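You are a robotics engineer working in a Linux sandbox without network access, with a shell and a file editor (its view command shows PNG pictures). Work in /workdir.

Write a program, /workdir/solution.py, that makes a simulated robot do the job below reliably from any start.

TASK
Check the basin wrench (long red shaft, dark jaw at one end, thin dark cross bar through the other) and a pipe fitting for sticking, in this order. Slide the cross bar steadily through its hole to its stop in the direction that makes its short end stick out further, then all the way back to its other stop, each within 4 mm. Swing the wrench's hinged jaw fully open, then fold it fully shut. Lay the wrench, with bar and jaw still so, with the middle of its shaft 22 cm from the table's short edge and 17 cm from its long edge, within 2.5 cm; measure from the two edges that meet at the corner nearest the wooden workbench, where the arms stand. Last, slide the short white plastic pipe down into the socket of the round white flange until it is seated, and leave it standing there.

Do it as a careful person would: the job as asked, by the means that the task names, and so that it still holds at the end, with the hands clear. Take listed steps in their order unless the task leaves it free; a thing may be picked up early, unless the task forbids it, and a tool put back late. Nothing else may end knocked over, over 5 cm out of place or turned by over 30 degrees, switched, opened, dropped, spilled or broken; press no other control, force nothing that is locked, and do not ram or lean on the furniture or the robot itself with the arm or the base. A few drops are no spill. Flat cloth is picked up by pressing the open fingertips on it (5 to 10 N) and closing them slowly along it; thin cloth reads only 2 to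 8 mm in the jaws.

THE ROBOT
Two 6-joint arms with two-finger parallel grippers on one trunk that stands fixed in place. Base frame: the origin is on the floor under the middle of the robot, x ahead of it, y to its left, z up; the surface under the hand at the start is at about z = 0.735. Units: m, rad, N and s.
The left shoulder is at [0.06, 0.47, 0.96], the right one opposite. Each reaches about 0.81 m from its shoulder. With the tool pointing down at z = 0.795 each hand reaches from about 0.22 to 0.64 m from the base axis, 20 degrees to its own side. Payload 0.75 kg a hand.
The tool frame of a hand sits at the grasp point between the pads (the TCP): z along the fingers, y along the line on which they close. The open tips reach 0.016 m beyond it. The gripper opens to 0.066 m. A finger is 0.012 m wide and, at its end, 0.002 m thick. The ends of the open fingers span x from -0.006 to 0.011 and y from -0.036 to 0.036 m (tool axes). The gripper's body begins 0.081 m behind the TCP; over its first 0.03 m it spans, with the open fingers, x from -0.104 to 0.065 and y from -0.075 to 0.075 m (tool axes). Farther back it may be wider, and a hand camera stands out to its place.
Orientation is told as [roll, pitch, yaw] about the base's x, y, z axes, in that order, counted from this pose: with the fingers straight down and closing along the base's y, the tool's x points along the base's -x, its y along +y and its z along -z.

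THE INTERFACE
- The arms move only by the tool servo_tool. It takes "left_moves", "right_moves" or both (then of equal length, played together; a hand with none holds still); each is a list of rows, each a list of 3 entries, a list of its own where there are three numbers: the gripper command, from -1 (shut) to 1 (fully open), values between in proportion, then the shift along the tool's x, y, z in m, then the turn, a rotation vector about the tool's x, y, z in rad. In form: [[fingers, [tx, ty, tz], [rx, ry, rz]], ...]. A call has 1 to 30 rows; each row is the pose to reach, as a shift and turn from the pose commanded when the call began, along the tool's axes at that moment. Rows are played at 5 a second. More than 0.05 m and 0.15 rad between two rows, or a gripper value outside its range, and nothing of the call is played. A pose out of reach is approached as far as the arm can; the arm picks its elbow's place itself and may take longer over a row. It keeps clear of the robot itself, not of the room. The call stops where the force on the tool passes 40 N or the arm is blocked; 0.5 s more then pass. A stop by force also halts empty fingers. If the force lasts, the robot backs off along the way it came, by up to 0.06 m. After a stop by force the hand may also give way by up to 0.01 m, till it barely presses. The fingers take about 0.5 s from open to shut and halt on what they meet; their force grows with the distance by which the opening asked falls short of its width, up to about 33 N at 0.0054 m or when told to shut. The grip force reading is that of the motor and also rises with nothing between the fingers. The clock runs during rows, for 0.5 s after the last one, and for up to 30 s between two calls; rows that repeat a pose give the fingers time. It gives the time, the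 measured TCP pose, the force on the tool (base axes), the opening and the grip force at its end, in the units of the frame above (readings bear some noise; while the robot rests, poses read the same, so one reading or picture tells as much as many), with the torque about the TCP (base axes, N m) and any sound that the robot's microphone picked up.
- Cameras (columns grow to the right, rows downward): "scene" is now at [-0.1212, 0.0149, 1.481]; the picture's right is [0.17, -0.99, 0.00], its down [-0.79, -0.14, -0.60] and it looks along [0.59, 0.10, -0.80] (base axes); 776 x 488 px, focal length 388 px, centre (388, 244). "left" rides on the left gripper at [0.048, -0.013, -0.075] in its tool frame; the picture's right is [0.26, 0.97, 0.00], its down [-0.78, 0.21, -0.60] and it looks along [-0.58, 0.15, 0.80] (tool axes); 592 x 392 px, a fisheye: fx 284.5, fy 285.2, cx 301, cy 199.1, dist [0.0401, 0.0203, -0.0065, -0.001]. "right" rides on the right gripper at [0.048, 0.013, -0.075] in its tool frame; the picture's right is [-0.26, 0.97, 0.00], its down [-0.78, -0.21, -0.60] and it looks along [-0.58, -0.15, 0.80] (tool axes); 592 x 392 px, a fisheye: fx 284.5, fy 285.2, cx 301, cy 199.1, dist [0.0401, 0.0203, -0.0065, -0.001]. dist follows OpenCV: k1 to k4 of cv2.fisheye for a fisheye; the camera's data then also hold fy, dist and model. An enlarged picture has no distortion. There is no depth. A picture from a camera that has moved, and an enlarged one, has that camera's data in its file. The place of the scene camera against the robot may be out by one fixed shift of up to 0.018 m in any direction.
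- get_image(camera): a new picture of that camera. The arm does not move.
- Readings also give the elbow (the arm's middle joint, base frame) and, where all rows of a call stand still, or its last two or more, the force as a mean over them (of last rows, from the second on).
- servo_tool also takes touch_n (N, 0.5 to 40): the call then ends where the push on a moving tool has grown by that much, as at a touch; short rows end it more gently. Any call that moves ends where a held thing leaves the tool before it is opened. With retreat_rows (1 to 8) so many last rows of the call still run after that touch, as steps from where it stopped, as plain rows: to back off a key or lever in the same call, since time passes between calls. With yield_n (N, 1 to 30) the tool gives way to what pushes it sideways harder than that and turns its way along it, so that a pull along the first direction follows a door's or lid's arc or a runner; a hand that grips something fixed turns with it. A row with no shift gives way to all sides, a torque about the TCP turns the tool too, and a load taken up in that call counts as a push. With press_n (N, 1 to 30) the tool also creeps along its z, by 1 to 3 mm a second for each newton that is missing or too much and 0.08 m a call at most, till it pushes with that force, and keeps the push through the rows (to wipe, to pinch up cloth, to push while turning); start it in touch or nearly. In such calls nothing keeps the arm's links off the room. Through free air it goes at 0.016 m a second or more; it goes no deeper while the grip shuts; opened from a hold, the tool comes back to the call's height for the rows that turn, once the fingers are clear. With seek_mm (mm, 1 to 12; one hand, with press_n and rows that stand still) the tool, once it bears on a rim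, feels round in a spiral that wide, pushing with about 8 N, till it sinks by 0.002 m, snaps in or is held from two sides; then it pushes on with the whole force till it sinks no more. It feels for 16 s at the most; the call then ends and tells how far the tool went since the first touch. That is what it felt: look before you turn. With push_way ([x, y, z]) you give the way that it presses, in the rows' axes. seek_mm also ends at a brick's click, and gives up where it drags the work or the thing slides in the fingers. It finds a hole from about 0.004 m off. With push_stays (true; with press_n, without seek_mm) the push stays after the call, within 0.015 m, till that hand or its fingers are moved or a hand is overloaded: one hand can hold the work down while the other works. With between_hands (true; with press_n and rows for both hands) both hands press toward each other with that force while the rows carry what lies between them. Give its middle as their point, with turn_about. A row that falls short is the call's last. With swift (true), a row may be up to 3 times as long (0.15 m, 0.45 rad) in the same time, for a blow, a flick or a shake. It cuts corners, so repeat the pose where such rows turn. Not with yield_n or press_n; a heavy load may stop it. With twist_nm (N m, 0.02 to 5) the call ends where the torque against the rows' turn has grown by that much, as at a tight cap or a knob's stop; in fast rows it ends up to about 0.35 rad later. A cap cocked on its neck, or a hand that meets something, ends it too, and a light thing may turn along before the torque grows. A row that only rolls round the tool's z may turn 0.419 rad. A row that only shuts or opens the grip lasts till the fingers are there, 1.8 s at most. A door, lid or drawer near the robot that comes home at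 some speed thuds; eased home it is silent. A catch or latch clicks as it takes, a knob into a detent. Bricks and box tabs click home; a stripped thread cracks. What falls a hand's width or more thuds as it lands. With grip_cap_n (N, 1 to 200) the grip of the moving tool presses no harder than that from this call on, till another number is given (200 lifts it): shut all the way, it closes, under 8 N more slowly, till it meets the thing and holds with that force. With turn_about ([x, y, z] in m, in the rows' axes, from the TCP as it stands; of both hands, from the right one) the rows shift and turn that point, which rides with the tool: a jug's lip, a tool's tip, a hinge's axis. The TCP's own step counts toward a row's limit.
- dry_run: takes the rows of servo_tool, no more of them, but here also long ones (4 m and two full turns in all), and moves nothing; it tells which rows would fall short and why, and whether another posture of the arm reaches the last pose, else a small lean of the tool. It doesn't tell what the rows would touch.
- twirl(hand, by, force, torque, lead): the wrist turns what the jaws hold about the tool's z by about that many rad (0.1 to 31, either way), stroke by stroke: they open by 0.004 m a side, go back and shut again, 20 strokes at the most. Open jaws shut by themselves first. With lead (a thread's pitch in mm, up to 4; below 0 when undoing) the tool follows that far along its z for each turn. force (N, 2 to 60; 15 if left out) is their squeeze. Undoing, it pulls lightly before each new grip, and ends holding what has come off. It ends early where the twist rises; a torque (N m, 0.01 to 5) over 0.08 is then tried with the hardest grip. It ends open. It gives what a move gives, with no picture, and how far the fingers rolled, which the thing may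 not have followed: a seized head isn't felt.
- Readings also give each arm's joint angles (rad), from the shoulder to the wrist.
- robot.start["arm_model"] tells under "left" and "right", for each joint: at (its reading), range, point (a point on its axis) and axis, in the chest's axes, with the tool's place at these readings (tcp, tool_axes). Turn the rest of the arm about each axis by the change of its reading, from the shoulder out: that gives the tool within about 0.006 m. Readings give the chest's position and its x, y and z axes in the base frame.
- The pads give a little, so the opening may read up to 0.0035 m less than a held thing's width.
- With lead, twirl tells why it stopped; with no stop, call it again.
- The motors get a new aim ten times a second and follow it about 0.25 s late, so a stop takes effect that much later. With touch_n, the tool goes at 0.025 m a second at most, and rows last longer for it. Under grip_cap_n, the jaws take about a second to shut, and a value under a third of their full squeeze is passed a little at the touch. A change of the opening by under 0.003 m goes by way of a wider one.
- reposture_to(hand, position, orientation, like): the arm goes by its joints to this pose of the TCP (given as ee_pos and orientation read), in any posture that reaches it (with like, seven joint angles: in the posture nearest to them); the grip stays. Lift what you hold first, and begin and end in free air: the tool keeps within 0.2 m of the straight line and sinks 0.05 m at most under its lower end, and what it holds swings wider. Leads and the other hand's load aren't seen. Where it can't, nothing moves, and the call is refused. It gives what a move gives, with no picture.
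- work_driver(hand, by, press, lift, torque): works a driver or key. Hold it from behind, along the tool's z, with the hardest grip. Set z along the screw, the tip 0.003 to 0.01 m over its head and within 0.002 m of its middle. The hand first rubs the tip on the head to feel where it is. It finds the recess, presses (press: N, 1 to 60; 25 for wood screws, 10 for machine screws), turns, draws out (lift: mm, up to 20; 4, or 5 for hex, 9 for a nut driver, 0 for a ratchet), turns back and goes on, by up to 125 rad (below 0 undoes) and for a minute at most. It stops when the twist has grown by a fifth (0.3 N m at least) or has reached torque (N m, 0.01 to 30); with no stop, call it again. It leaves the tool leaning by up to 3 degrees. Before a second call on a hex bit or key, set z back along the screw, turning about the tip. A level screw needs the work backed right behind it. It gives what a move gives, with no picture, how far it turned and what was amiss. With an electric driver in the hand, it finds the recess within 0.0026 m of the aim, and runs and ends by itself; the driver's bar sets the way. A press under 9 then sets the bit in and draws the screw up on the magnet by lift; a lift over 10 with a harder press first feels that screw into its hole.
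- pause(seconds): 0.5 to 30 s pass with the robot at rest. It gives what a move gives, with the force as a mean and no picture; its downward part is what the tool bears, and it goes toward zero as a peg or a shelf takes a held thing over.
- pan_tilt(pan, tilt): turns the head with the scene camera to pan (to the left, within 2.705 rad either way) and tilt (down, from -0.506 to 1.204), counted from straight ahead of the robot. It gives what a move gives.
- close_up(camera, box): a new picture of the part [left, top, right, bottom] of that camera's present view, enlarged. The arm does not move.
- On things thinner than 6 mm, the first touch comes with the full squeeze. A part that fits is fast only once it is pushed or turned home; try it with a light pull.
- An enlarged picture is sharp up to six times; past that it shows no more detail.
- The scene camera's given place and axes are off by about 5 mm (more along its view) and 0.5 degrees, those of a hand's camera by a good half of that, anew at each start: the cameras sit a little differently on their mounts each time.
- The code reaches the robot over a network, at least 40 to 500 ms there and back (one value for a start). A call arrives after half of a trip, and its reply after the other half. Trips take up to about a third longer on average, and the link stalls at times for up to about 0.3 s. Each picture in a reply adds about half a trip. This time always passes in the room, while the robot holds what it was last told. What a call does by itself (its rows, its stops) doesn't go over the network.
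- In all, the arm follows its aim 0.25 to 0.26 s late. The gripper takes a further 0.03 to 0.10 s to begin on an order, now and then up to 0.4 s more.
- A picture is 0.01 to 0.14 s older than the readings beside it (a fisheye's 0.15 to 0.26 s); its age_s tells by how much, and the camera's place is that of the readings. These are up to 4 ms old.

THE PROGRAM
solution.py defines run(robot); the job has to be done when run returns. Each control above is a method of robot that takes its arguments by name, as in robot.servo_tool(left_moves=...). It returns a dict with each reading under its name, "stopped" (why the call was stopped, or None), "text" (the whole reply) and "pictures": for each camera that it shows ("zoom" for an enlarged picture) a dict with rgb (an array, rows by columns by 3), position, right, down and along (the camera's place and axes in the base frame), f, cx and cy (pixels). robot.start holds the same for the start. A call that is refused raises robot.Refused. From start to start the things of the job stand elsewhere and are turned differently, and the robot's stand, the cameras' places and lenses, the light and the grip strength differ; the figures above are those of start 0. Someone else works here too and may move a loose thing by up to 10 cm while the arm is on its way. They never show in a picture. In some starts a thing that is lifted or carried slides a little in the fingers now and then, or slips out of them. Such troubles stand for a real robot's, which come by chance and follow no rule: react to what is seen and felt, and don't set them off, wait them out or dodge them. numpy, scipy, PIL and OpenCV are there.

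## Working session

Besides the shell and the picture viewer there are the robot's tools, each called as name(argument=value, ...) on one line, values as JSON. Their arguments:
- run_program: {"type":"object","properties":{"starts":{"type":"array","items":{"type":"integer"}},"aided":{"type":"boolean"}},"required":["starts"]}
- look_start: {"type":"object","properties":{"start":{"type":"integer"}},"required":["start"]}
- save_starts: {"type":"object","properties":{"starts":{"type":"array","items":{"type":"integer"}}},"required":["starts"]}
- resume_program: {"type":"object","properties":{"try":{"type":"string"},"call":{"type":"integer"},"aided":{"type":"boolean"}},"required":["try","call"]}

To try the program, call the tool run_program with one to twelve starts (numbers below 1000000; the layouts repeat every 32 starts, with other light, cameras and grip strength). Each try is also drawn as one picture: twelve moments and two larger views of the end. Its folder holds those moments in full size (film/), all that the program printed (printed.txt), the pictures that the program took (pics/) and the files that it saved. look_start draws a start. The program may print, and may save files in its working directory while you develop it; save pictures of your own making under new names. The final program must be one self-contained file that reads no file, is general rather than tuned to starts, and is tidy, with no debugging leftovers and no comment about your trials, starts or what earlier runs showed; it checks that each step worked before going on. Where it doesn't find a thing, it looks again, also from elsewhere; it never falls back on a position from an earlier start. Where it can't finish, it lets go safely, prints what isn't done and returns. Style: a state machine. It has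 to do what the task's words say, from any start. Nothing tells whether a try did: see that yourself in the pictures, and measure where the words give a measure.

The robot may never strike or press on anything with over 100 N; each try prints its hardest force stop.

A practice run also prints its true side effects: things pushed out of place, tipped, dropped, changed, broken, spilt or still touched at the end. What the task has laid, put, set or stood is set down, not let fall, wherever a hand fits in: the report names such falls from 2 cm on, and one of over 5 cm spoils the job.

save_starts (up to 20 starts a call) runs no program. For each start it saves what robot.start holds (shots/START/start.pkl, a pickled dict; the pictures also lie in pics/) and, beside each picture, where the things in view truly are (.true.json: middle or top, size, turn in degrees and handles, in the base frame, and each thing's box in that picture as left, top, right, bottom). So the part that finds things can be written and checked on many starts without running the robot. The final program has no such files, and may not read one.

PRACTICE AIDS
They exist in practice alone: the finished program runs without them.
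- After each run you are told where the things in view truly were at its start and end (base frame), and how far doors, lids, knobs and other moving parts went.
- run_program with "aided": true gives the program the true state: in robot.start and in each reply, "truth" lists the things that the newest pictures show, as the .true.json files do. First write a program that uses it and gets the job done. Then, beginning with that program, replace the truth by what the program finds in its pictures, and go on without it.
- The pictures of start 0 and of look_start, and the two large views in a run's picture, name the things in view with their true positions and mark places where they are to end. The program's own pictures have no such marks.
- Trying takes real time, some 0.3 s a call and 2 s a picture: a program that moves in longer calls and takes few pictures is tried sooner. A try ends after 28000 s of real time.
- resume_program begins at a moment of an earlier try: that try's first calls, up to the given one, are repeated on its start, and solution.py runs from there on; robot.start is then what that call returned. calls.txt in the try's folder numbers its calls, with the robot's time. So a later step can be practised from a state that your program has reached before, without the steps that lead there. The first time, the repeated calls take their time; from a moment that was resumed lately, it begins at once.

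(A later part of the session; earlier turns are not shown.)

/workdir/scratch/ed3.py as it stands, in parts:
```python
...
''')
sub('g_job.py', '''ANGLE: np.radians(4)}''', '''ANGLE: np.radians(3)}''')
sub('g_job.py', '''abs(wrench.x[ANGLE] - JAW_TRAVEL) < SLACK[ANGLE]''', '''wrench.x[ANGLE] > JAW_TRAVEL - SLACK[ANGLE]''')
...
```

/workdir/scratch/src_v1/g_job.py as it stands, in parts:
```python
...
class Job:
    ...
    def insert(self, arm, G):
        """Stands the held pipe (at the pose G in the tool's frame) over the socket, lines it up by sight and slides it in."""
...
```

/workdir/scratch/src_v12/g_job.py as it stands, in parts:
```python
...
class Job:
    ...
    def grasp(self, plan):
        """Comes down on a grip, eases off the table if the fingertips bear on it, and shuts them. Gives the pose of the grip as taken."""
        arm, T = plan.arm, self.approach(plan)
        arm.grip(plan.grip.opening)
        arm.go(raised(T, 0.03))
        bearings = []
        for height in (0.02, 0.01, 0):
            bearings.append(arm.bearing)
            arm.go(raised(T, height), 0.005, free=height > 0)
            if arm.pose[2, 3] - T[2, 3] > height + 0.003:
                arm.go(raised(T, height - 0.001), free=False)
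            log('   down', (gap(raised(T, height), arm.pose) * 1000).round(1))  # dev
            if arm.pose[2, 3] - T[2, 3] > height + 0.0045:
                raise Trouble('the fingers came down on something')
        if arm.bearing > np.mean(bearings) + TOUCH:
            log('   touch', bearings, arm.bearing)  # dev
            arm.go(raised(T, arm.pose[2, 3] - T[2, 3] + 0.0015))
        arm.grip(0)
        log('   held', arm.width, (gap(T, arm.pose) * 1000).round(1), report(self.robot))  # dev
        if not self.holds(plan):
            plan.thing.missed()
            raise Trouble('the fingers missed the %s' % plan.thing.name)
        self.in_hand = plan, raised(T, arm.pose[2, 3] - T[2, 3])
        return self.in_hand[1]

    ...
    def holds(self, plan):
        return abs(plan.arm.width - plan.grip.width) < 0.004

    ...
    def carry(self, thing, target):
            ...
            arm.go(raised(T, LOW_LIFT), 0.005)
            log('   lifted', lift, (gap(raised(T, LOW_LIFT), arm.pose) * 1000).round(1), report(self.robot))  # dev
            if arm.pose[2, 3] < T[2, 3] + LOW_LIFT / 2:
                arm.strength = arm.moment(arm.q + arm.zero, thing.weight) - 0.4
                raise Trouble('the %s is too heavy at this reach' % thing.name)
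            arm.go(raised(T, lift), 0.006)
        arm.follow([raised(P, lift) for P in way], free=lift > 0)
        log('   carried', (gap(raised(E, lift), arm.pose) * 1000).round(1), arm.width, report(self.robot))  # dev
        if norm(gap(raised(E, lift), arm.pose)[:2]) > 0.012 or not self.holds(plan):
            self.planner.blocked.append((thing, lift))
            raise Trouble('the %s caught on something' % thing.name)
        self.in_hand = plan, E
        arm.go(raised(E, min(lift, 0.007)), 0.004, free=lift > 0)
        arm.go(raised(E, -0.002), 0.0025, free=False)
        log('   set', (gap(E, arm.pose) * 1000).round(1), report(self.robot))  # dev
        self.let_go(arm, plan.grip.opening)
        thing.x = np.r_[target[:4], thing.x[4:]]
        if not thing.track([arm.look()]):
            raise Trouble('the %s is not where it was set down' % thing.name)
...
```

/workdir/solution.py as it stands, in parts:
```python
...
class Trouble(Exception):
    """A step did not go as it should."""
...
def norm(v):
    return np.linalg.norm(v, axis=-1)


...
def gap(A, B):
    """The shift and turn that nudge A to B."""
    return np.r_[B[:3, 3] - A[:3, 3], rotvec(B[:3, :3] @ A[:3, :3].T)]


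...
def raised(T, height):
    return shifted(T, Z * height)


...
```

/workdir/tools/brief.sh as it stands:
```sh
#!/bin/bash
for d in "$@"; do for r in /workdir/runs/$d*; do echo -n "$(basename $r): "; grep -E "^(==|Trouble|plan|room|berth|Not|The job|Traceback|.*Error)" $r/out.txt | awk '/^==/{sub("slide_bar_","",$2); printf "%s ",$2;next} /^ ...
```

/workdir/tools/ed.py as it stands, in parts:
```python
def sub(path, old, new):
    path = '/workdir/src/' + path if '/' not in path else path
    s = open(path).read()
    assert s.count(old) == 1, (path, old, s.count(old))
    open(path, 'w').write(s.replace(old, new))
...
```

run_program(starts=[416,417,418,419,420,421,422,423,424,425,426,427], aided=true)

```text
start 416: the program ran to its end; ended at 518 s after 212 calls; force stops 0; side effects: none; picture: runs/067_start416/film.png
truly, at the start (base frame, m): wrench cross bar middle [0.262, -0.024, 0.744], slid to 0.008 (shut 0.0, open 0.03); wrench jaw middle [0.481, 0.143, 0.746], turned to 0.2 degrees (shut 0.0, open 60.0); basin wrench middle [0.373, 0.048, 0.745], turned 46.0 degrees; white pipe stub middle [0.425, -0.033, 0.746], turned -32.0 degrees; socket flange middle [0.511, 0.026, 0.751], turned -45.0 degrees; bagged supply tube middle [0.379, 0.251, 0.745], turned 43.0 degrees; large roller wheel middle [0.537, 0.104, 0.747], turned to 0.7 degrees (shut 0.0, open 360.0); brad box middle [0.604, 0.317, 0.746], turned 108.0 degrees; spline roller middle [0.625, 0.099, 0.747], turned -3.0 degrees; solder spool middle [0.681, 0.29, 0.756], turned 5.0 degrees; torpedo level middle [0.683, 0.198, 0.747], turned 136.0 degrees; midget wrench pouch middle [0.622, 0.021, 0.738], turned 44.0 degrees; rubber eraser block middle [0.552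, -0.177, 0.747], turned 35.0 degrees; large screwdriver middle [0.639, 0.158, 0.748], turned 153.0 degrees; rubber stopper middle [0.574, -0.202, 0.746], turned 45.0 degrees
truly, at the end (base frame, m): wrench cross bar middle [0.438, -0.094, 0.744], slid to 0.0002 (shut 0.0, open 0.03); wrench jaw middle [0.364, 0.173, 0.746], turned to 1.1 degrees (shut 0.0, open 60.0); basin wrench middle [0.416, 0.038, 0.745], turned 116.0 degrees; white pipe stub middle [0.511, 0.023, 0.796], turned -104.0 degrees; socket flange middle [0.511, 0.023, 0.751], turned -44.0 degrees; bagged supply tube middle [0.378, 0.252, 0.745], turned 42.0 degrees
truly, parts that move: wrench cross bar slides from 0 (shut) to 30 (open) mm: 8 at the start, -0 to 30 on the way, 0.2 at the end; wrench jaw turns from 0 (shut) to 60 (open) degrees: 0.2 at the start, 0 to 60 on the way, 1.1 at the end; large roller wheel turns from 0 (shut) to 360 (open) degrees: 0.7 at the start, 0.7 to 0.7 on the way, 0.7 at the end; small roller wheel turns from 0 (shut) to 360 (open) degrees: 0.4 at the start, 0.4 to 0.4 on the way, 0.4 at the end
Trouble: the basin wrench is not where it was
The job is done.

start 417: the program ran to its end; ended at 489 s after 211 calls; force stops 0; side effects: none; picture: runs/067_start417/film.png
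truly, at the start (base frame, m): wrench cross bar middle [0.243, 0.091, 0.744], slid to 0.008 (shut 0.0, open 0.03); wrench jaw middle [0.462, 0.258, 0.746], turned to 0.2 degrees (shut 0.0, open 60.0); basin wrench middle [0.353, 0.162, 0.745], turned 46.0 degrees; white pipe stub middle [0.358, -0.076, 0.746], turned 89.0 degrees; socket flange middle [0.419, 0.059, 0.751], turned 163.0 degrees; bagged supply tube middle [0.344, 0.286, 0.745], turned 43.0 degrees; brad box middle [0.569, 0.353, 0.746], turned 108.0 degrees; large roller wheel middle [0.501, 0.14, 0.747], turned to 0.7 degrees (shut 0.0, open 360.0); rubber eraser block middle [0.517, -0.142, 0.747], turned 35.0 degrees; square key middle [0.544, -0.14, 0.742], turned -56.0 degrees; rubber stopper middle [0.539, -0.167, 0.746], turned 45.0 degrees; carpenter pencil middle [0.569, -0.104, 0.741], turned 27.0 degrees; midget wrench pouch middle [0.587, 0.056, 0.738], turned 44.0 degrees; steel coupler middle [0.569, -0.141, 0.744], turned 45.0 degrees; solder spool middle [0.645, 0.325, 0.756], turned 5.0 degrees; rubber washer middle [0.587, -0.12, 0.74], turned 45.0 degrees
truly, at the end (base frame, m): wrench cross bar middle [0.272, -0.007, 0.744], slid to 0.0005 (shut 0.0, open 0.03); wrench jaw middle [0.467, 0.188, 0.746], turned to 0.0 degrees (shut 0.0, open 60.0); basin wrench middle [0.375, 0.077, 0.745], turned 56.0 degrees; folding table top [0.742, -0.106, 0.735], turned -45.0 degrees; white pipe stub middle [0.441, 0.044, 0.796], turned 3.0 degrees; socket flange middle [0.441, 0.044, 0.751], turned 163.0 degrees; bagged supply tube middle [0.344, 0.286, 0.745], turned 43.0 degrees; brad box middle [0.569, 0.353, 0.746], turned 108.0 degrees
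truly, parts that move: wrench cross bar slides from 0 (shut) to 30 (open) mm: 8 at the start, -0 to 30 on the way, 0.5 at the end; wrench jaw turns from 0 (shut) to 60 (open) degrees: 0.2 at the start, -0 to 60 on the way, 0 at the end; large roller wheel turns from 0 (shut) to 360 (open) degrees: 0.7 at the start, 0.7 to 0.7 on the way, 0.7 at the end; left tool box latch turns from 0 (shut) to 100 (open) degrees: 84 at the start, 84 to 84 on the way, 84 at the end; small roller wheel turns from 0 (shut) to 360 (open) degrees: 0.4 at the start, 0.4 to 0.4 on the way, 0.4 at the end
The job is done.

start 418: the program ran to its end; ended at 436 s after 215 calls; force stops 0; side effects: none; picture: runs/067_start418/film.png
truly, at the start (base frame, m): wrench cross bar middle [0.25, 0.102, 0.744], slid to 0.008 (shut 0.0, open 0.03); wrench jaw middle [0.469, 0.269, 0.746], turned to 0.2 degrees (shut 0.0, open 60.0); basin wrench middle [0.36, 0.174, 0.745], turned 46.0 degrees; white pipe stub middle [0.423, -0.058, 0.746], turned -161.0 degrees; socket flange middle [0.419, 0.078, 0.751], turned -48.0 degrees; bagged supply tube middle [0.344, 0.286, 0.745], turned 43.0 degrees; large roller wheel middle [0.501, 0.14, 0.747], turned to 0.7 degrees (shut 0.0, open 360.0); brad box middle [0.569, 0.353, 0.746], turned 108.0 degrees; rubber eraser block middle [0.517, -0.142, 0.747], turned 35.0 degrees; square key middle [0.544, -0.14, 0.742], turned -56.0 degrees; midget wrench pouch middle [0.587, 0.057, 0.738], turned 44.0 degrees; carpenter pencil middle [0.569, -0.103, 0.741], turned 27.0 degrees; rubber stopper middle [0.539, -0.167, 0.746], turned 45.0 degrees; solder spool middle [0.645, 0.325, 0.756], turned 5.0 degrees; spline roller middle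 [0.59, 0.135, 0.747], turned -3.0 degrees; steel coupler middle [0.569, -0.141, 0.744], turned 45.0 degrees
truly, at the end (base frame, m): wrench cross bar middle [0.285, -0.019, 0.744], slid to 0.0019 (shut 0.0, open 0.03); wrench jaw middle [0.461, 0.194, 0.746], turned to 0.1 degrees (shut 0.0, open 60.0); basin wrench middle [0.38, 0.075, 0.745], turned 61.0 degrees; folding table top [0.743, -0.106, 0.735], turned -45.0 degrees; white pipe stub middle [0.452, 0.077, 0.796], turned 160.0 degrees; socket flange middle [0.452, 0.077, 0.751], turned -47.0 degrees; bagged supply tube middle [0.344, 0.286, 0.745], turned 43.0 degrees; left tool box latch middle [0.701, -0.408, 0.924], turned to 84.0 degrees (shut 0.0, open 100.0); brad box middle [0.569, 0.353, 0.746], turned 108.0 degrees
truly, parts that move: wrench cross bar slides from 0 (shut) to 30 (open) mm: 8 at the start, -0 to 30 on the way, 1.9 at the end; wrench jaw turns from 0 (shut) to 60 (open) degrees: 0.2 at the start, -0 to 60 on the way, 0.1 at the end; large roller wheel turns from 0 (shut) to 360 (open) degrees: 0.7 at the start, 0.7 to 0.7 on the way, 0.7 at the end; left tool box latch turns from 0 (shut) to 100 (open) degrees: 84 at the start, 84 to 84 on the way, 84 at the end; small roller wheel turns from 0 (shut) to 360 (open) degrees: 0.4 at the start, 0.4 to 0.4 on the way, 0.4 at the end
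Trouble: the basin wrench caught on something
Trouble: the left arm was stopped: stopped in row 1 (left hand): the held thing left the tool; the commanded pose is now the measured one
The job is done.

start 419: the program ran to its end; ended at 387 s after 196 calls; force stops 0; side effects: none; picture: runs/067_start419/film.png
truly, at the start (base frame, m): wrench cross bar middle [0.299, 0.085, 0.745], slid to 0.008 (shut 0.0, open 0.03); wrench jaw middle [0.518, 0.252, 0.746], turned to 0.2 degrees (shut 0.0, open 60.0); basin wrench middle [0.41, 0.156, 0.745], turned 46.0 degrees; white pipe stub middle [0.429, -0.156, 0.746], turned 11.0 degrees; socket flange middle [0.436, 0.045, 0.751], turned 44.0 degrees; bagged supply tube middle [0.379, 0.251, 0.745], turned 43.0 degrees; brad box middle [0.604, 0.317, 0.746], turned 108.0 degrees; large roller wheel middle [0.536, 0.103, 0.747], turned to 0.8 degrees (shut 0.0, open 360.0); solder spool middle [0.681, 0.29, 0.756], turned 5.0 degrees; rubber eraser block middle [0.552, -0.177, 0.747], turned 35.0 degrees; torpedo level middle [0.683, 0.198, 0.747], turned 136.0 degrees; spline roller middle [0.625, 0.099, 0.747], turned -3.0 degrees
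truly, at the end (base frame, m): wrench cross bar middle [0.411, -0.092, 0.744], slid to 0.0002 (shut 0.0, open 0.03); wrench jaw middle [0.364, 0.181, 0.746], turned to 1.3 degrees (shut 0.0, open 60.0); basin wrench middle [0.403, 0.041, 0.745], turned 110.0 degrees; folding table top [0.778, -0.141, 0.735], turned -45.0 degrees; white pipe stub middle [0.47, 0.066, 0.796], turned -57.0 degrees; socket flange middle [0.47, 0.066, 0.751], turned 42.0 degrees; bagged supply tube middle [0.376, 0.254, 0.745], turned 41.0 degrees
truly, parts that move: wrench cross bar slides from 0 (shut) to 30 (open) mm: 8 at the start, -0 to 30 on the way, 0.2 at the end; wrench jaw turns from 0 (shut) to 60 (open) degrees: 0.2 at the start, -0 to 60 on the way, 1.3 at the end; large roller wheel turns from 0 (shut) to 360 (open) degrees: 0.8 at the start, 0.8 to 0.8 on the way, 0.8 at the end; small roller wheel turns from 0 (shut) to 360 (open) degrees: 0.1 at the start, 0.1 to 0.1 on the way, 0.1 at the end; left tool box latch turns from 0 (shut) to 100 (open) degrees: 84 at the start, 84 to 84 on the way, 84 at the end
The job is done.

start 420: the program ran to its end; ended at 506 s after 214 calls; force stops 0; side effects: none; picture: runs/067_start420/film.png
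truly, at the start (base frame, m): wrench cross bar middle [0.232, 0.001, 0.744], slid to 0.008 (shut 0.0, open 0.03); wrench jaw middle [0.451, 0.168, 0.746], turned to 0.2 degrees (shut 0.0, open 60.0); basin wrench middle [0.343, 0.072, 0.745], turned 46.0 degrees; white pipe stub middle [0.368, -0.037, 0.746], turned 60.0 degrees; socket flange middle [0.447, 0.071, 0.751], turned 38.0 degrees; bagged supply tube middle [0.344, 0.286, 0.745], turned 43.0 degrees; rubber eraser block middle [0.517, -0.142, 0.747], turned 35.0 degrees; square key middle [0.544, -0.14, 0.742], turned -56.0 degrees; rubber stopper middle [0.539, -0.167, 0.746], turned 45.0 degrees; dark nut middle [0.552, -0.13, 0.741], turned 45.0 degrees; brass slug middle [0.565, -0.121, 0.741], turned 45.0 degrees; steel coupler middle [0.569, -0.141, 0.744], turned 45.0 degrees; carpenter pencil middle [0.569, -0.104, 0.741], turned 27.0 degrees; rubber washer middle [0.587, -0.12, 0.74], turned 45.0 degrees; large socket middle [0.601, -0.108, 0.748], turned 45.0 degrees; brad box middle [0.569, 0.353, 0.746], turned 108.0 degrees
truly, at the end (base frame, m): wrench cross bar middle [0.368, -0.059, 0.744], slid to 0.0006 (shut 0.0, open 0.03); wrench jaw middle [0.365, 0.218, 0.746], turned to 0.1 degrees (shut 0.0, open 60.0); basin wrench middle [0.381, 0.074, 0.745], turned 101.0 degrees; folding table top [0.742, -0.106, 0.735], turned -45.0 degrees; white pipe stub middle [0.445, 0.072, 0.796], turned -92.0 degrees; socket flange middle [0.445, 0.072, 0.751], turned 38.0 degrees; bagged supply tube middle [0.344, 0.286, 0.745], turned 43.0 degrees; left tool box latch middle [0.701, -0.408, 0.924], turned to 84.0 degrees (shut 0.0, open 100.0); brad box middle [0.569, 0.353, 0.746], turned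 108.0 degrees
truly, parts that move: wrench cross bar slides from 0 (shut) to 30 (open) mm: 8 at the start, -0 to 30 on the way, 0.6 at the end; wrench jaw turns from 0 (shut) to 60 (open) degrees: 0.2 at the start, -0 to 60 on the way, 0.1 at the end; left tool box latch turns from 0 (shut) to 100 (open) degrees: 84 at the start, 84 to 84 on the way, 84 at the end; large roller wheel turns from 0 (shut) to 360 (open) degrees: 0.7 at the start, 0.7 to 0.7 on the way, 0.7 at the end; small roller wheel turns from 0 (shut) to 360 (open) degrees: 0.4 at the start, 0.4 to 0.4 on the way, 0.4 at the end
Trouble: the left arm was stopped: stopped in row 1 (left hand): the held thing left the tool; the commanded pose is now the measured one
The job is done.

start 421: the program ran to its end; ended at 294 s after 142 calls; force stops 0; side effects: none; picture: runs/067_start421/film.png
truly, at the start (base frame, m): wrench cross bar middle [0.248, -0.08, 0.744], slid to 0.008 (shut 0.0, open 0.03); wrench jaw middle [0.52, -0.117, 0.746], turned to 0.2 degrees (shut 0.0, open 60.0); basin wrench middle [0.376, -0.108, 0.745], turned 1.0 degrees; folding table top [0.45, -0.6, 0.735], turned -90.0 degrees; white pipe stub middle [0.252, -0.333, 0.746], turned -4.0 degrees; socket flange middle [0.38, -0.293, 0.751], turned -90.0 degrees; amber screwdriver middle [0.399, -0.454, 0.751], turned -179.0 degrees; midget wrench pouch middle [0.455, -0.375, 0.738], turned -1.0 degrees; carpenter pencil middle [0.329, -0.475, 0.741], turned -18.0 degrees; large socket middle [0.349, -0.501, 0.748], turned 0.0 degrees; brass slug middle [0.314, -0.485, 0.741], turned 0.0 degrees; rubber eraser block middle [0.265, -0.466, 0.747], turned -10.0 degrees; dark nut middle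 [0.298, -0.483, 0.741], turned 0.0 degrees; square key middle [0.286, -0.484, 0.742], turned -101.0 degrees; rubber washer middle [0.33, -0.5, 0.74], turned 0.0 degrees; thin wrench middle [0.455, -0.479, 0.745], turned -4.0 degrees
truly, at the end (base frame, m): wrench cross bar middle [0.198, -0.184, 0.744], slid to 0.0002 (shut 0.0, open 0.03); wrench jaw middle [0.473, -0.206, 0.746], turned to 0.1 degrees (shut 0.0, open 60.0); basin wrench middle [0.329, -0.208, 0.745], turned 6.0 degrees; folding table top [0.45, -0.6, 0.735], turned -90.0 degrees; white pipe stub middle [0.38, -0.292, 0.796], turned 41.0 degrees; socket flange middle [0.379, -0.292, 0.751], turned -89.0 degrees; left tool box latch middle [0.207, -0.785, 0.924], turned to 84.0 degrees (shut 0.0, open 100.0); screw packet middle [0.319, -0.754, 0.825], turned 4.0 degrees; parts dish middle [0.322, -0.765, 0.83], turned 1.0 degrees; steel coupler middle [0.302, -0.502, 0.744], turned 0.0 degrees; large socket middle [0.349, -0.501, 0.748], turned 0.0 degrees; pocket screwdriver middle [0.333, -0.607, 0.744], turned -4.0 degrees; wooden dowel middle [0.292, -0.591, 0.741], turned -2.0 degrees; rubber stopper middle [0.263, -0.499, 0.746], turned 0.0 degrees; green cap middle [0.273, -0.619, 0.744], turned 0.0 degrees; steel ferrule middle [0.345, -0.596, 0.742], turned 0.0 degrees
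truly, parts that move: wrench cross bar slides from 0 (shut) to 30 (open) mm: 8 at the start, -0 to 30 on the way, 0.2 at the end; wrench jaw turns from 0 (shut) to 60 (open) degrees: 0.2 at the start, -0 to 60 on the way, 0.1 at the end; left tool box latch turns from 0 (shut) to 100 (open) degrees: 84 at the start, 84 to 84 on the way, 84 at the end; large roller wheel turns from 0 (shut) to 360 (open) degrees: 0.7 at the start, 0.7 to 0.7 on the way, 0.7 at the end; small roller wheel turns from 0 (shut) to 360 (open) degrees: 0.4 at the start, 0.4 to 0.4 on the way, 0.4 at the end
The job is done.

start 422: the program ran to its end; ended at 312 s after 156 calls; force stops 0; side effects: none; picture: runs/067_start422/film.png
truly, at the start (base frame, m): wrench cross bar middle [0.255, 0.067, 0.744], slid to 0.008 (shut 0.0, open 0.03); wrench jaw middle [0.474, 0.234, 0.746], turned to 0.2 degrees (shut 0.0, open 60.0); basin wrench middle [0.365, 0.139, 0.745], turned 46.0 degrees; white pipe stub middle [0.414, -0.105, 0.746], turned 50.0 degrees; socket flange middle [0.47, 0.03, 0.751], turned -49.0 degrees; bagged supply tube middle [0.379, 0.251, 0.745], turned 43.0 degrees; brad box middle [0.604, 0.317, 0.746], turned 108.0 degrees; large roller wheel middle [0.537, 0.104, 0.747], turned to 0.7 degrees (shut 0.0, open 360.0); rubber eraser block middle [0.552, -0.177, 0.747], turned 35.0 degrees; solder spool middle [0.681, 0.29, 0.756], turned 5.0 degrees; square key middle [0.58, -0.175, 0.742], turned -56.0 degrees; carpenter pencil middle [0.604, -0.139, 0.741], turned 27.0 degrees; rubber stopper middle [0.574, -0.202, 0.746], turned 45.0 degrees; midget wrench pouch middle [0.622, 0.021, 0.738], turned 44.0 degrees; steel coupler middle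 [0.604, -0.177, 0.744], turned 45.0 degrees; spline roller middle [0.625, 0.099, 0.747], turned -3.0 degrees
truly, at the end (base frame, m): wrench cross bar middle [0.318, -0.054, 0.744], slid to 0.0 (shut 0.0, open 0.03); wrench jaw middle [0.481, 0.17, 0.746], turned to -0.0 degrees (shut 0.0, open 60.0); basin wrench middle [0.408, 0.045, 0.745], turned 65.0 degrees; folding table top [0.778, -0.141, 0.735], turned -45.0 degrees; white pipe stub middle [0.473, 0.03, 0.796], turned 2.0 degrees; socket flange middle [0.473, 0.03, 0.751], turned -49.0 degrees; bagged supply tube middle [0.379, 0.251, 0.745], turned 43.0 degrees
truly, parts that move: wrench cross bar slides from 0 (shut) to 30 (open) mm: 8 at the start, -0 to 30 on the way, 0 at the end; wrench jaw turns from 0 (shut) to 60 (open) degrees: 0.2 at the start, -0 to 60 on the way, -0 at the end; large roller wheel turns from 0 (shut) to 360 (open) degrees: 0.7 at the start, 0.7 to 0.7 on the way, 0.7 at the end; small roller wheel turns from 0 (shut) to 360 (open) degrees: 0.4 at the start, 0.4 to 0.4 on the way, 0.4 at the end
The job is done.

start 423: the program ran to its end; ended at 456 s after 183 calls; force stops 0; side effects: none; picture: runs/067_start423/film.png
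truly, at the start (base frame, m): wrench cross bar middle [0.241, -0.01, 0.744], slid to 0.008 (shut 0.0, open 0.03); wrench jaw middle [0.46, 0.157, 0.746], turned to 0.2 degrees (shut 0.0, open 60.0); basin wrench middle [0.352, 0.062, 0.745], turned 46.0 degrees; white pipe stub middle [0.412, -0.135, 0.746], turned 87.0 degrees; socket flange middle [0.453, 0.021, 0.751], turned 133.0 degrees; bagged supply tube middle [0.379, 0.251, 0.745], turned 43.0 degrees; large roller wheel middle [0.537, 0.104, 0.747], turned to 0.7 degrees (shut 0.0, open 360.0); brad box middle [0.604, 0.317, 0.746], turned 108.0 degrees; spline roller middle [0.625, 0.099, 0.747], turned -3.0 degrees; rubber eraser block middle [0.552, -0.177, 0.747], turned 35.0 degrees; rubber stopper middle [0.574, -0.202, 0.746], turned 45.0 degrees; torpedo level middle [0.683, 0.198, 0.747], turned 136.0 degrees; midget wrench pouch middle [0.622, 0.021, 0.738], turned 44.0 degrees; solder spool middle [0.681, 0.29, 0.756], turned 5.0 degrees; carpenter pencil middle [0.604, -0.139, 0.741], turned 27.0 degrees; large screwdriver middle [0.639, 0.158, 0.748], turned 153.0 degrees
truly, at the end (base frame, m): wrench cross bar middle [0.312, -0.039, 0.744], slid to 0.0002 (shut 0.0, open 0.03); wrench jaw middle [0.513, 0.151, 0.746], turned to -0.0 degrees (shut 0.0, open 60.0); basin wrench middle [0.418, 0.042, 0.745], turned 54.0 degrees; white pipe stub middle [0.481, 0.006, 0.796], turned -70.0 degrees; socket flange middle [0.481, 0.007, 0.751], turned 129.0 degrees; bagged supply tube middle [0.379, 0.251, 0.745], turned 43.0 degrees
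truly, parts that move: wrench cross bar slides from 0 (shut) to 30 (open) mm: 8 at the start, -0 to 30 on the way, 0.2 at the end; wrench jaw turns from 0 (shut) to 60 (open) degrees: 0.2 at the start, -0 to 60 on the way, -0 at the end; large roller wheel turns from 0 (shut) to 360 (open) degrees: 0.7 at the start, 0.7 to 0.7 on the way, 0.7 at the end; small roller wheel turns from 0 (shut) to 360 (open) degrees: 0.4 at the start, 0.4 to 0.4 on the way, 0.4 at the end; left tool box latch turns from 0 (shut) to 100 (open) degrees: 84 at the start, 84 to 84 on the way, 84 at the end
The job is done.

start 424: the program ran to its end; ended at 348 s after 158 calls; force stops 0; side effects: none; picture: runs/067_start424/film.png
truly, at the start (base frame, m): wrench cross bar middle [0.275, 0.003, 0.744], slid to 0.008 (shut 0.0, open 0.03); wrench jaw middle [0.494, 0.17, 0.746], turned to 0.2 degrees (shut 0.0, open 60.0); basin wrench middle [0.386, 0.075, 0.745], turned 46.0 degrees; white pipe stub middle [0.456, -0.203, 0.746], turned 134.0 degrees; socket flange middle [0.462, 0.018, 0.751], turned 44.0 degrees; bagged supply tube middle [0.379, 0.251, 0.745], turned 43.0 degrees; rubber eraser block middle [0.552, -0.177, 0.747], turned 35.0 degrees; brad box middle [0.604, 0.317, 0.746], turned 108.0 degrees; large roller wheel middle [0.537, 0.104, 0.747], turned to 0.7 degrees (shut 0.0, open 360.0); square key middle [0.58, -0.175, 0.742], turned -56.0 degrees; rubber stopper middle [0.574, -0.202, 0.746], turned 45.0 degrees; brass slug middle [0.6, -0.157, 0.741], turned 45.0 degrees; carpenter pencil middle [0.604, -0.139, 0.741], turned 27.0 degrees; steel coupler middle [0.604, -0.177, 0.744], turned 45.0 degrees; solder spool middle [0.681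, 0.29, 0.756], turned 5.0 degrees; rubber washer middle [0.623, -0.156, 0.74], turned 45.0 degrees
truly, at the end (base frame, m): wrench cross bar middle [0.298, -0.033, 0.744], slid to 0.0 (shut 0.0, open 0.03); wrench jaw middle [0.503, 0.152, 0.746], turned to 0.2 degrees (shut 0.0, open 60.0); basin wrench middle [0.406, 0.045, 0.745], turned 53.0 degrees; folding table top [0.778, -0.141, 0.735], turned -45.0 degrees; white pipe stub middle [0.462, 0.016, 0.796], turned 161.0 degrees; socket flange middle [0.462, 0.016, 0.751], turned 43.0 degrees; bagged supply tube middle [0.379, 0.251, 0.745], turned 43.0 degrees
truly, parts that move: wrench cross bar slides from 0 (shut) to 30 (open) mm: 8 at the start, -0 to 30 on the way, 0 at the end; wrench jaw turns from 0 (shut) to 60 (open) degrees: 0.2 at the start, -0 to 60 on the way, 0.2 at the end; large roller wheel turns from 0 (shut) to 360 (open) degrees: 0.7 at the start, 0.7 to 0.7 on the way, 0.7 at the end; small roller wheel turns from 0 (shut) to 360 (open) degrees: 0.4 at the start, 0.4 to 0.4 on the way, 0.4 at the end
The job is done.

start 425: the program ran to its end; ended at 377 s after 177 calls; force stops 0; side effects: none; picture: runs/067_start425/film.png
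truly, at the start (base frame, m): wrench cross bar middle [0.279, 0.003, 0.744], slid to 0.008 (shut 0.0, open 0.03); wrench jaw middle [0.498, 0.17, 0.746], turned to 0.2 degrees (shut 0.0, open 60.0); basin wrench middle [0.39, 0.075, 0.745], turned 46.0 degrees; white pipe stub middle [0.387, -0.086, 0.746], turned -31.0 degrees; socket flange middle [0.495, -0.028, 0.751], turned 36.0 degrees; bagged supply tube middle [0.379, 0.251, 0.745], turned 43.0 degrees; rubber eraser block middle [0.552, -0.177, 0.747], turned 35.0 degrees; large roller wheel middle [0.537, 0.104, 0.747], turned to 0.7 degrees (shut 0.0, open 360.0); square key middle [0.58, -0.175, 0.742], turned -56.0 degrees; rubber stopper middle [0.574, -0.202, 0.746], turned 45.0 degrees; carpenter pencil middle [0.604, -0.139, 0.741], turned 27.0 degrees; brass slug middle [0.6, -0.157, 0.741], turned 45.0 degrees; brad box middle [0.604, 0.317, 0.746], turned 108.0 degrees; steel coupler middle [0.604, -0.177, 0.744], turned 45.0 degrees; midget wrench pouch middle [0.622, 0.021, 0.738], turned 44.0 degrees; rubber washer middle [0.623, -0.156, 0.74], turned 45.0 degrees
truly, at the end (base frame, m): wrench cross bar middle [0.281, 0.049, 0.744], slid to 0.0001 (shut 0.0, open 0.03); wrench jaw middle [0.558, 0.048, 0.746], turned to 0.0 degrees (shut 0.0, open 60.0); basin wrench middle [0.414, 0.034, 0.745], turned 11.0 degrees; white pipe stub middle [0.495, -0.026, 0.796], turned -67.0 degrees; socket flange middle [0.495, -0.026, 0.751], turned 36.0 degrees; bagged supply tube middle [0.379, 0.251, 0.745], turned 43.0 degrees
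truly, parts that move: wrench cross bar slides from 0 (shut) to 30 (open) mm: 8 at the start, -0 to 30 on the way, 0.1 at the end; wrench jaw turns from 0 (shut) to 60 (open) degrees: 0.2 at the start, 0 to 60 on the way, 0 at the end; large roller wheel turns from 0 (shut) to 360 (open) degrees: 0.7 at the start, 0.7 to 0.7 on the way, 0.7 at the end; small roller wheel turns from 0 (shut) to 360 (open) degrees: 0.4 at the start, 0.4 to 0.4 on the way, 0.4 at the end; left tool box latch turns from 0 (shut) to 100 (open) degrees: 84 at the start, 84 to 84 on the way, 84 at the end
The job is done.

start 426: the program ran to its end; ended at 427 s after 198 calls; force stops 0; side effects: none; picture: runs/067_start426/film.png
truly, at the start (base frame, m): wrench cross bar middle [0.323, 0.077, 0.744], slid to 0.008 (shut 0.0, open 0.03); wrench jaw middle [0.542, 0.244, 0.746], turned to 0.2 degrees (shut 0.0, open 60.0); basin wrench middle [0.433, 0.149, 0.745], turned 46.0 degrees; white pipe stub middle [0.3, -0.055, 0.746], turned -35.0 degrees; socket flange middle [0.451, -0.003, 0.751], turned 16.0 degrees; bagged supply tube middle [0.379, 0.251, 0.745], turned 43.0 degrees; brad box middle [0.604, 0.317, 0.746], turned 108.0 degrees; large roller wheel middle [0.536, 0.103, 0.747], turned to 0.8 degrees (shut 0.0, open 360.0); solder spool middle [0.681, 0.29, 0.756], turned 5.0 degrees; torpedo level middle [0.683, 0.198, 0.747], turned 136.0 degrees; spline roller middle [0.625, 0.099, 0.747], turned -3.0 degrees; rubber eraser block middle [0.552, -0.177, 0.747], turned 35.0 degrees; large screwdriver middle [0.639, 0.158, 0.748], turned 153.0 degrees; square key middle [0.58, -0.175, 0.742], turned -56.0 degrees; rubber stopper middle [0.574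, -0.202, 0.746], turned 45.0 degrees; bagged drain plug middle [0.765, 0.209, 0.775], turned -45.0 degrees
truly, at the end (base frame, m): wrench cross bar middle [0.302, -0.031, 0.744], slid to 0.0004 (shut 0.0, open 0.03); wrench jaw middle [0.508, 0.153, 0.746], turned to -0.0 degrees (shut 0.0, open 60.0); basin wrench middle [0.41, 0.047, 0.745], turned 52.0 degrees; white pipe stub middle [0.452, -0.001, 0.796], turned -67.0 degrees; socket flange middle [0.452, -0.001, 0.751], turned 17.0 degrees; bagged supply tube middle [0.379, 0.251, 0.745], turned 43.0 degrees
truly, parts that move: wrench cross bar slides from 0 (shut) to 30 (open) mm: 8 at the start, -0 to 30 on the way, 0.4 at the end; wrench jaw turns from 0 (shut) to 60 (open) degrees: 0.2 at the start, -0 to 60 on the way, -0 at the end; large roller wheel turns from 0 (shut) to 360 (open) degrees: 0.8 at the start, 0.8 to 0.8 on the way, 0.8 at the end; small roller wheel turns from 0 (shut) to 360 (open) degrees: 0.1 at the start, 0.1 to 0.1 on the way, 0.1 at the end; left tool box latch turns from 0 (shut) to 100 (open) degrees: 84 at the start, 84 to 84 on the way, 84 at the end
The job is done.

start 427: the program ran to its end; ended at 404 s after 197 calls; force stops 0; side effects: none; picture: runs/067_start427/film.png
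truly, at the start (base frame, m): wrench cross bar middle [0.235, 0.009, 0.744], slid to 0.008 (shut 0.0, open 0.03); wrench jaw middle [0.454, 0.176, 0.746], turned to 0.2 degrees (shut 0.0, open 60.0); basin wrench middle [0.346, 0.08, 0.745], turned 46.0 degrees; white pipe stub middle [0.348, -0.066, 0.746], turned -176.0 degrees; socket flange middle [0.47, 0.016, 0.751], turned 144.0 degrees; bagged supply tube middle [0.379, 0.251, 0.745], turned 43.0 degrees; brad box middle [0.604, 0.317, 0.746], turned 108.0 degrees; large roller wheel middle [0.537, 0.104, 0.747], turned to 0.7 degrees (shut 0.0, open 360.0); rubber eraser block middle [0.552, -0.177, 0.747], turned 35.0 degrees; solder spool middle [0.681, 0.29, 0.756], turned 5.0 degrees; rubber stopper middle [0.574, -0.202, 0.746], turned 45.0 degrees; midget wrench pouch middle [0.622, 0.021, 0.738], turned 44.0 degrees; torpedo level middle [0.683, 0.198, 0.747], turned 136.0 degrees; steel coupler middle [0.604, -0.177, 0.744], turned 45.0 degrees; spline roller middle [0.625, 0.099, 0.747], turned -3.0 degrees; rubber washer middle [0.623, -0.156, 0.74], turned 45.0 degrees
truly, at the end (base frame, m): wrench cross bar middle [0.31, -0.037, 0.744], slid to 0.0007 (shut 0.0, open 0.03); wrench jaw middle [0.509, 0.155, 0.746], turned to 0.0 degrees (shut 0.0, open 60.0); basin wrench middle [0.415, 0.046, 0.745], turned 55.0 degrees; folding table top [0.778, -0.141, 0.735], turned -45.0 degrees; white pipe stub middle [0.47, 0.016, 0.796], turned 103.0 degrees; socket flange middle [0.47, 0.016, 0.751], turned 145.0 degrees; bagged supply tube middle [0.379, 0.251, 0.745], turned 43.0 degrees
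truly, parts that move: wrench cross bar slides from 0 (shut) to 30 (open) mm: 8 at the start, -0 to 30 on the way, 0.7 at the end; wrench jaw turns from 0 (shut) to 60 (open) degrees: 0.2 at the start, -0 to 60 on the way, 0 at the end; large roller wheel turns from 0 (shut) to 360 (open) degrees: 0.7 at the start, 0.7 to 0.7 on the way, 0.7 at the end; small roller wheel turns from 0 (shut) to 360 (open) degrees: 0.4 at the start, 0.4 to 0.4 on the way, 0.4 at the end; left tool box latch turns from 0 (shut) to 100 (open) degrees: 84 at the start, 84 to 84 on the way, 84 at the end
The job is done.
```

```bash
cd /workdir; diff -r src scratch/src_v12 && echo same; tools/brief.sh 067_ | cut -c1-420; grep -B7 -A5 'caught on' runs/067_start418/out.txt | cut -c1-200; grep -B6 -A3 'caught on' runs/055_start222/out.txt | cut -c1-200
```

```text
same
067_start416:  out (b 1.03r) back (b 1.03r) swing_jaw [room 1.82] (b 1.02l) <Trouble: the basin wrench is not where it was> recover survey swing_jaw [room 3.98] (b 0.0l) (b 0.01l) lay_wrench [berth 2.15] (w 0.4l) (b 0.48l) check_wrench survey seat_pipe (w 0.67l) find_socket enter_socket push_home check_all <The job is done.> 
067_start417:  out (b 0.7l) back (b 0.45l) swing_jaw [room 2.88] (b 0.0l) (b 0.0l) swing_jaw (b 0.15l) lay_wrench [berth 1.71] (f 0.23l) (b 0.0l) check_wrench survey seat_pipe (w 0.48l) find_socket enter_socket push_home check_all <The job is done.> 
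067_start418:  out [room 2.8] (b 0.0l) (b 0.06l) back (b 0.06l) swing_jaw (b 0.04l) lay_wrench [berth 1.94] (f 0.19l) (b 0.0l) <Trouble: the basin wrench caught on something> recover <Trouble: the left arm was stopped: stopped in row 1 (left hand): the held thing left the tool; the commanded p> recover survey lay_wrench [berth 0.87] (b 0.03l) check_wrench survey seat_pipe (w 0.88r) find_socket enter_socket push_home 
067_start419:  out [room 5.09] (b 0.0l) (b 0.24l) back (b 0.25l) swing_jaw (b 0.0l) lay_wrench [berth 3.71] (f 0.22l) (b 0.32l) check_wrench survey seat_pipe (w 1.11r) find_socket enter_socket push_home check_all <The job is done.> 
067_start420:  out [room 1.81] (b 0.0l) (b 0.04l) out (b 0.05l) back (b 0.06l) swing_jaw (b 0.0l) lay_wrench [berth 0.61] (b 0.01l) <Trouble: the left arm was stopped: stopped in row 1 (left hand): the held thing left the tool; the commanded p> recover survey lay_wrench [berth 0.55] (b 0.19l) check_wrench survey seat_pipe (w 1.86r) find_socket enter_socket push_home check_all <The job is done.> 
067_start421:  out (b 0.42r) back (b 0.42r) swing_jaw (b 1.25r) lay_wrench [berth 0.92] (b 0.0r) check_wrench survey seat_pipe (w 1.57r) find_socket enter_socket push_home check_all <The job is done.> 
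067_start422:  out (b 0.1l) back (b 0.09l) swing_jaw (b 0.0l) lay_wrench [berth 1.36] (b 0.73l) check_wrench survey seat_pipe (w 1.76r) find_socket enter_socket push_home check_all <The job is done.> 
067_start423:  out (b 0.0r) back (b 0.04r) swing_jaw (b 0.05l) lay_wrench [berth 1.92] (f 0.46l) (b 0.43l) check_wrench survey seat_pipe (w 0.47r) find_socket enter_socket push_home check_all <The job is done.> 
067_start424:  out (b 0.0r) back (b 0.02r) swing_jaw (b 0.17l) lay_wrench [berth 1.13] (b 0.98l) check_wrench survey seat_pipe (w 0.55r) find_socket enter_socket push_home check_all <The job is done.> 
067_start425:  out [room 10.33] (b 0.15l) (b 0.19r) back (b 0.13l) swing_jaw (b 0.12l) lay_wrench [berth 1.26] (b 0.27l) check_wrench survey seat_pipe (w 0.45r) find_socket enter_socket push_home check_all <The job is done.> 
067_start426:  out [room 5.82] (b 0.0l) (b 0.15r) back (b 0.17r) swing_jaw (b 0.07l) lay_wrench [berth 2.79] (w 0.0r) (b 0.68l) check_wrench survey seat_pipe (w 0.44r) find_socket enter_socket push_home check_all <The job is done.> 
067_start427:  out [room 6.75] (b 0.0l) (b 0.2l) back (b 0.24l) swing_jaw (b 0.17l) lay_wrench [berth 2.2] (w 0.05r) (b 1.29l) check_wrench survey seat_pipe (w 0.51r) find_socket enter_socket push_home check_all <The job is done.> 
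   parts [0.39, 0.0, 0.79] [ 0.3  0.4  0.   1.3 10.  24.1] slide 4.9 jaw -2.6 -0.4 0.82
   down [-1.3  0.9 -1.6  7.2  4.7 -3.5]
   down [-0.1 -0.5 -0.5 -1.8  4.   5. ]
   down [-1.2  0.7  0.1  6.5  5.3 -0.4]
   held 0.0168 [-0.7  0.4  0.1  6.4  3.  -0.4] W 365,164,745 y60 t0 | -0.0 | 0.0 | P 423,-58,746 y-161 t0 | F 449,74,751 y-47 t0
   lifted 0.018 [-0.3 -0.9  0.6  0.9 -2.2  0.5] W 365,162,764 y60 t0 | -0.0 | 0.0 | P 423,-58,746 y-161 t0 | F 449,74,751 y-47 t0
   carried [  2.8  -4.8   7.  -15.5 -13.3   4.1] 0.0 W 379,106,745 y61 t0 | 0.0014 | 0.1 | P 423,-58,746 y-161 t0 | F 449,74,751 y-47 t0
Trouble: the basin wrench caught on something
== recover W 379,106,745 y61 t0 | 0.0014 | 0.1 | P 423,-58,746 y-161 t0 | F 449,74,751 y-47 t0
Trouble: the left arm was stopped: stopped in row 1 (left hand): the held thing left the tool; the commanded pose is now the measured one
== recover W 379,106,745 y61 t0 | 0.0014 | 0.1 | P 423,-58,746 y-161 t0 | F 449,74,751 y-47 t0
== survey W 379,106,745 y61 t0 | 0.0014 | 0.1 | P 423,-58,746 y-161 t0 | F 449,74,751 y-47 t0
   track basin wrench [(0.0, 0.3, [31.0, -28.0, 0.0, 6.0])]
   down [-1.3  0.5 -1.3  4.5  1.5  1.6]
   down [ 1.3  0.5  0.6  3.   4.  -0.3]
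   down [-0.5  0.1  0.   0.3  2.3  0.8]
   held 0.0169 [-0.4 -0.1 -0.2 -1.   0.8  0.8] W 366,113,745 y49 t0 | -0.0 | 0.0 | P 382,-68,746 y14 t0 | F 476,62,751 y-45 t0
   lifted 0.018 [-0.3 -1.8  0.8 -0.2 -1.1 -0.4] W 366,111,764 y49 t0 | 0.0 | -0.0 | P 382,-68,746 y14 t0 | F 476,62,751 y-45 t0
   carried [  1.6  -3.2   5.4 -14.   -8.9  -1.2] 0.0 W 377,83,745 y49 t0 | 0.0003 | -0.0 | P 382,-68,746 y14 t0 | F 476,62,751 y-45 t0
Trouble: the basin wrench caught on something
== recover W 377,83,745 y49 t0 | 0.0003 | -0.0 | P 382,-68,746 y14 t0 | F 476,62,751 y-45 t0
Trouble: the left arm was stopped: stopped in row 1 (left hand): the held thing left the tool; the commanded pose is now the measured one
== recover W 377,83,745 y49 t0 | 0.0003 | -0.0 | P 382,-68,746 y14 t0 | F 476,62,751 y-45 t0
```

```bash
cd /workdir && grep -A24 -m1 '== slide_bar_out' runs/067_start420/out.txt | tail -4 | cut -c1-200; awk '/== slide_bar_out/{n++} n>=1 && /== slide_bar_back/{exit} n>=1' runs/067_start420/out.txt | grep -v down | tail -22 | cut -c1-200; echo; awk '/== swing_jaw/{n++} /== lay_wrench/{exit} n>=1' runs/067_start417/out.txt | grep -v down | tail -26 | cut -c1-200
```

```text
   press 8.5
   stroke [-1.5 -1.  -0.5  0.   2.8  4.2] 0.009 W 388,182,745 y60 t0 | 0.03 | 0.6 | P 368,-37,746 y60 t0 | F 447,71,751 y38 t0
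   track basin wrench [(0.27, 0.57, [3.0, -6.0, 0.0, 41.0])]
   parts [0.46, 0.67, 0.0] [  0.1   0.1   0.    1.4   0.3 100. ] slide 25.8 jaw -0.8 -0.8 0.0
   lifted 0.018 [ 1.5 -0.3  1.2 -2.3 -0.6 -0.9] W 344,72,764 y46 t0 | 0.0083 | 0.2 | P 368,-37,746 y60 t0 | F 447,71,751 y38 t0
   carried [ 2.8 -0.8  0.8 -0.8 -1.8  2.9] 0.0164 W 385,190,762 y58 t0 | 0.0083 | 0.2 | P 368,-37,746 y60 t0 | F 447,71,751 y38 t0
   set [ 2.  -2.2  1.8 -6.3 -6.  -1.4] W 384,188,745 y57 t0 | 0.0083 | 0.2 | P 368,-37,746 y60 t0 | F 447,71,751 y38 t0
   track basin wrench [(0.41, 0.73, [3.0, -2.0, 0.0, -3.0])]
   parts [0.63, 0.0, 0.89] [ 0.3  0.4  0.   1.1 10.  22.2] slide 12.6 jaw -2.0 -0.8 0.89
plan basin wrench 1 0.04 left [56. 44. 83.  0. 53. 28.]
   track basin wrench [(0.36, 0.65, [-2.0, -3.0, 0.0, 2.0])]
   parts [0.46, 0.82, 0.94] [ 0.1  0.1  0.   1.1  0.2 22.8] slide 8.5 jaw 6.1 14.3 0.99
   held 0.009 [ 0.1 -0.  -1.9  3.5 -0.8  0.9] W 385,189,745 y58 t0 | 0.0082 | 0.7 | P 368,-37,746 y60 t0 | F 447,71,751 y38 t0
   press 8.5
   stroke [-1.5 -1.  -0.5  0.   2.8  4.2] 0.009 W 388,182,745 y60 t0 | 0.03 | 0.6 | P 368,-37,746 y60 t0 | F 447,71,751 y38 t0
   track basin wrench [(0.27, 0.57, [3.0, -6.0, 0.0, 41.0])]
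   parts [0.46, 0.67, 0.0] [  0.1   0.1   0.    1.4   0.3 100. ] slide 25.8 jaw -0.8 -0.8 0.0
== slide_bar_out W 388,182,745 y60 t0 | 0.03 | 0.6 | P 368,-37,746 y60 t0 | F 447,71,751 y38 t0
plan basin wrench 1 0.05 left [  56.   48.   76.   -0.   56. -150.]
   track basin wrench [(0.3, 0.86, [-0.0, -0.0, 0.0, -3.0])]
   parts [0.68, 0.95, 0.0] [  0.2   0.1   0.    1.8   0.3 100. ] slide 30.4 jaw -0.8 -0.8 0.0
   held 0.0092 [ 0.3 -0.9 -0.8 -3.  -2.2 -0.9] W 388,182,745 y60 t0 | 0.03 | 0.8 | P 368,-37,746 y60 t0 | F 447,71,751 y38 t0
   press 9.3
   stroke [ 0.9 -1.8 -1.6 -6.  -4.7  1.1] 0.0092 W 393,176,746 y62 t2 | 0.03 | 0.7 | P 368,-37,746 y60 t0 | F 447,71,751 y38 t0
   track basin wrench [(0.23, 0.88, [4.0, -6.0, 0.0, 40.0])]
   parts [0.69, 0.95, 0.0] [  0.2   0.1   0.    2.    0.3 100. ] slide 30.5 jaw -0.8 -0.8 0.0

   track basin wrench [(0.33, 0.57, [0.0, -2.0, 0.0, 1.0])]
   parts [0.41, 0.0, 0.82] [ 0.2  0.5  0.   1.3 10.  23.4] slide 5.8 jaw -0.8 1.2 0.81
plan basin wrench 2 0.0 left [30. 38. 96. -0. 46.  9.]
   track basin wrench [(0.29, 0.52, [0.0, 1.0, 0.0, 6.0])]
   parts [0.45, 0.0, 0.61] [ 0.2  0.2  0.   1.6 10.   9.6] slide 5.8 jaw -4.4 -1.1 0.6
   held 0.0264 [ 0.1 -0.9 -0.1  0.4 -3.2  0.1] W 375,135,745 y70 t0 | 0.0005 | 1.2 | P 358,-76,746 y89 t0 | F 419,59,751 y163 t0
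   stroke 0.0265 W 384,134,745 y74 t0 | 0.0005 | 60.0 | P 358,-76,746 y89 t0 | F 419,59,751 y163 t0
   track basin wrench [(0.11, 0.53, [12.0, -5.0, 0.0, 111.0])]
   parts [0.57, 0.0, 0.52] [ 0.6  0.1  0.   4.5 10.  15.6] slide 5.8 jaw 45.4 54.0 0.58
   open True 57.0 W 384,134,745 y74 t0 | 0.0005 | 60.0 | P 358,-76,746 y89 t0 | F 419,59,751 y163 t0
   stroke 0.0264 W 379,135,745 y73 t1 | 0.0005 | -0.0 | P 358,-76,746 y89 t0 | F 419,59,751 y163 t0
   track basin wrench [(0.3, 0.53, [-8.0, 1.0, 0.0, -56.0])]
   parts [0.42, 0.0, 0.62] [ 0.2  0.2  0.   1.6 10.   8.1] slide 5.8 jaw -4.5 -2.1 0.61
== swing_jaw W 379,135,745 y73 t0 | 0.0005 | 0.0 | P 358,-76,746 y89 t0 | F 419,59,751 y163 t0
plan basin wrench 2 0.15 left [ 30.  33. 107.  -4.  29.  14.]
   track basin wrench [(0.24, 0.48, [0.0, 0.0, 0.0, -4.0])]
   parts [0.46, 0.0, 0.51] [ 0.2  0.2  0.   1.9 10.   8.9] slide 5.8 jaw -5.4 -1.1 0.64
   held 0.0266 [ 1.   0.5 -0.5 -0.1  0.9  2.7] W 380,135,745 y73 t0 | 0.0005 | 4.3 | P 358,-76,746 y89 t0 | F 419,59,751 y163 t0
   stroke 0.0261 W 388,133,745 y77 t1 | 0.0005 | 60.0 | P 358,-76,746 y89 t0 | F 425,57,751 y163 t0
   track basin wrench [(0.1, 0.52, [4.0, -2.0, 0.0, 21.0])]
   track basin wrench [(0.38, 0.67, [9.0, -4.0, 0.0, 55.0])]
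   parts [0.65, 0.82, 0.42] [ 0.1  0.1  0.   1.1  0.3 11.9] slide 0.6 jaw 57.4 58.0 0.58
   open True 59.1 W 388,133,745 y77 t1 | 0.0005 | 60.0 | P 358,-76,746 y89 t0 | F 425,57,751 y163 t0
   stroke 0.0262 W 381,137,745 y73 t0 | 0.0005 | -0.0 | P 358,-76,746 y89 t0 | F 425,57,751 y163 t0
   track basin wrench [(0.2, 0.46, [-7.0, 6.0, 0.0, -60.0])]
   parts [0.4, 0.0, 0.52] [ 0.2  0.2  0.   1.9 10.   8.7] slide 5.3 jaw -5.5 -1.2 0.67
```

```bash
cd /workdir && python3 - <<'EOF'
import sys; sys.path.insert(0,'tools')
from ed import *
sub('g_job.py', """        if norm(gap(raised(E, lift), arm.pose)[:2]) > 0.012 or not self.holds(plan):
            self.planner.blocked.append((thing, lift))
""", """        if not self.holds(plan):
            raise Trouble('the %s has slipped in the fingers' % thing.name)
        if norm(gap(raised(E, lift), arm.pose)[:2]) > 0.012:
            self.planner.blocked.append((thing, lift))
""")
EOF
tools/build.sh; grep -n -A4 'has slipped' solution.py
```

```text
1888:            raise Trouble('the %s has slipped in the fingers' % thing.name)
1889-        if norm(gap(raised(E, lift), arm.pose)[:2]) > 0.012:
1890-            self.planner.blocked.append((thing, lift))
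1891-            raise Trouble('the %s caught on something' % thing.name)
1892-        self.in_hand = plan, E
```

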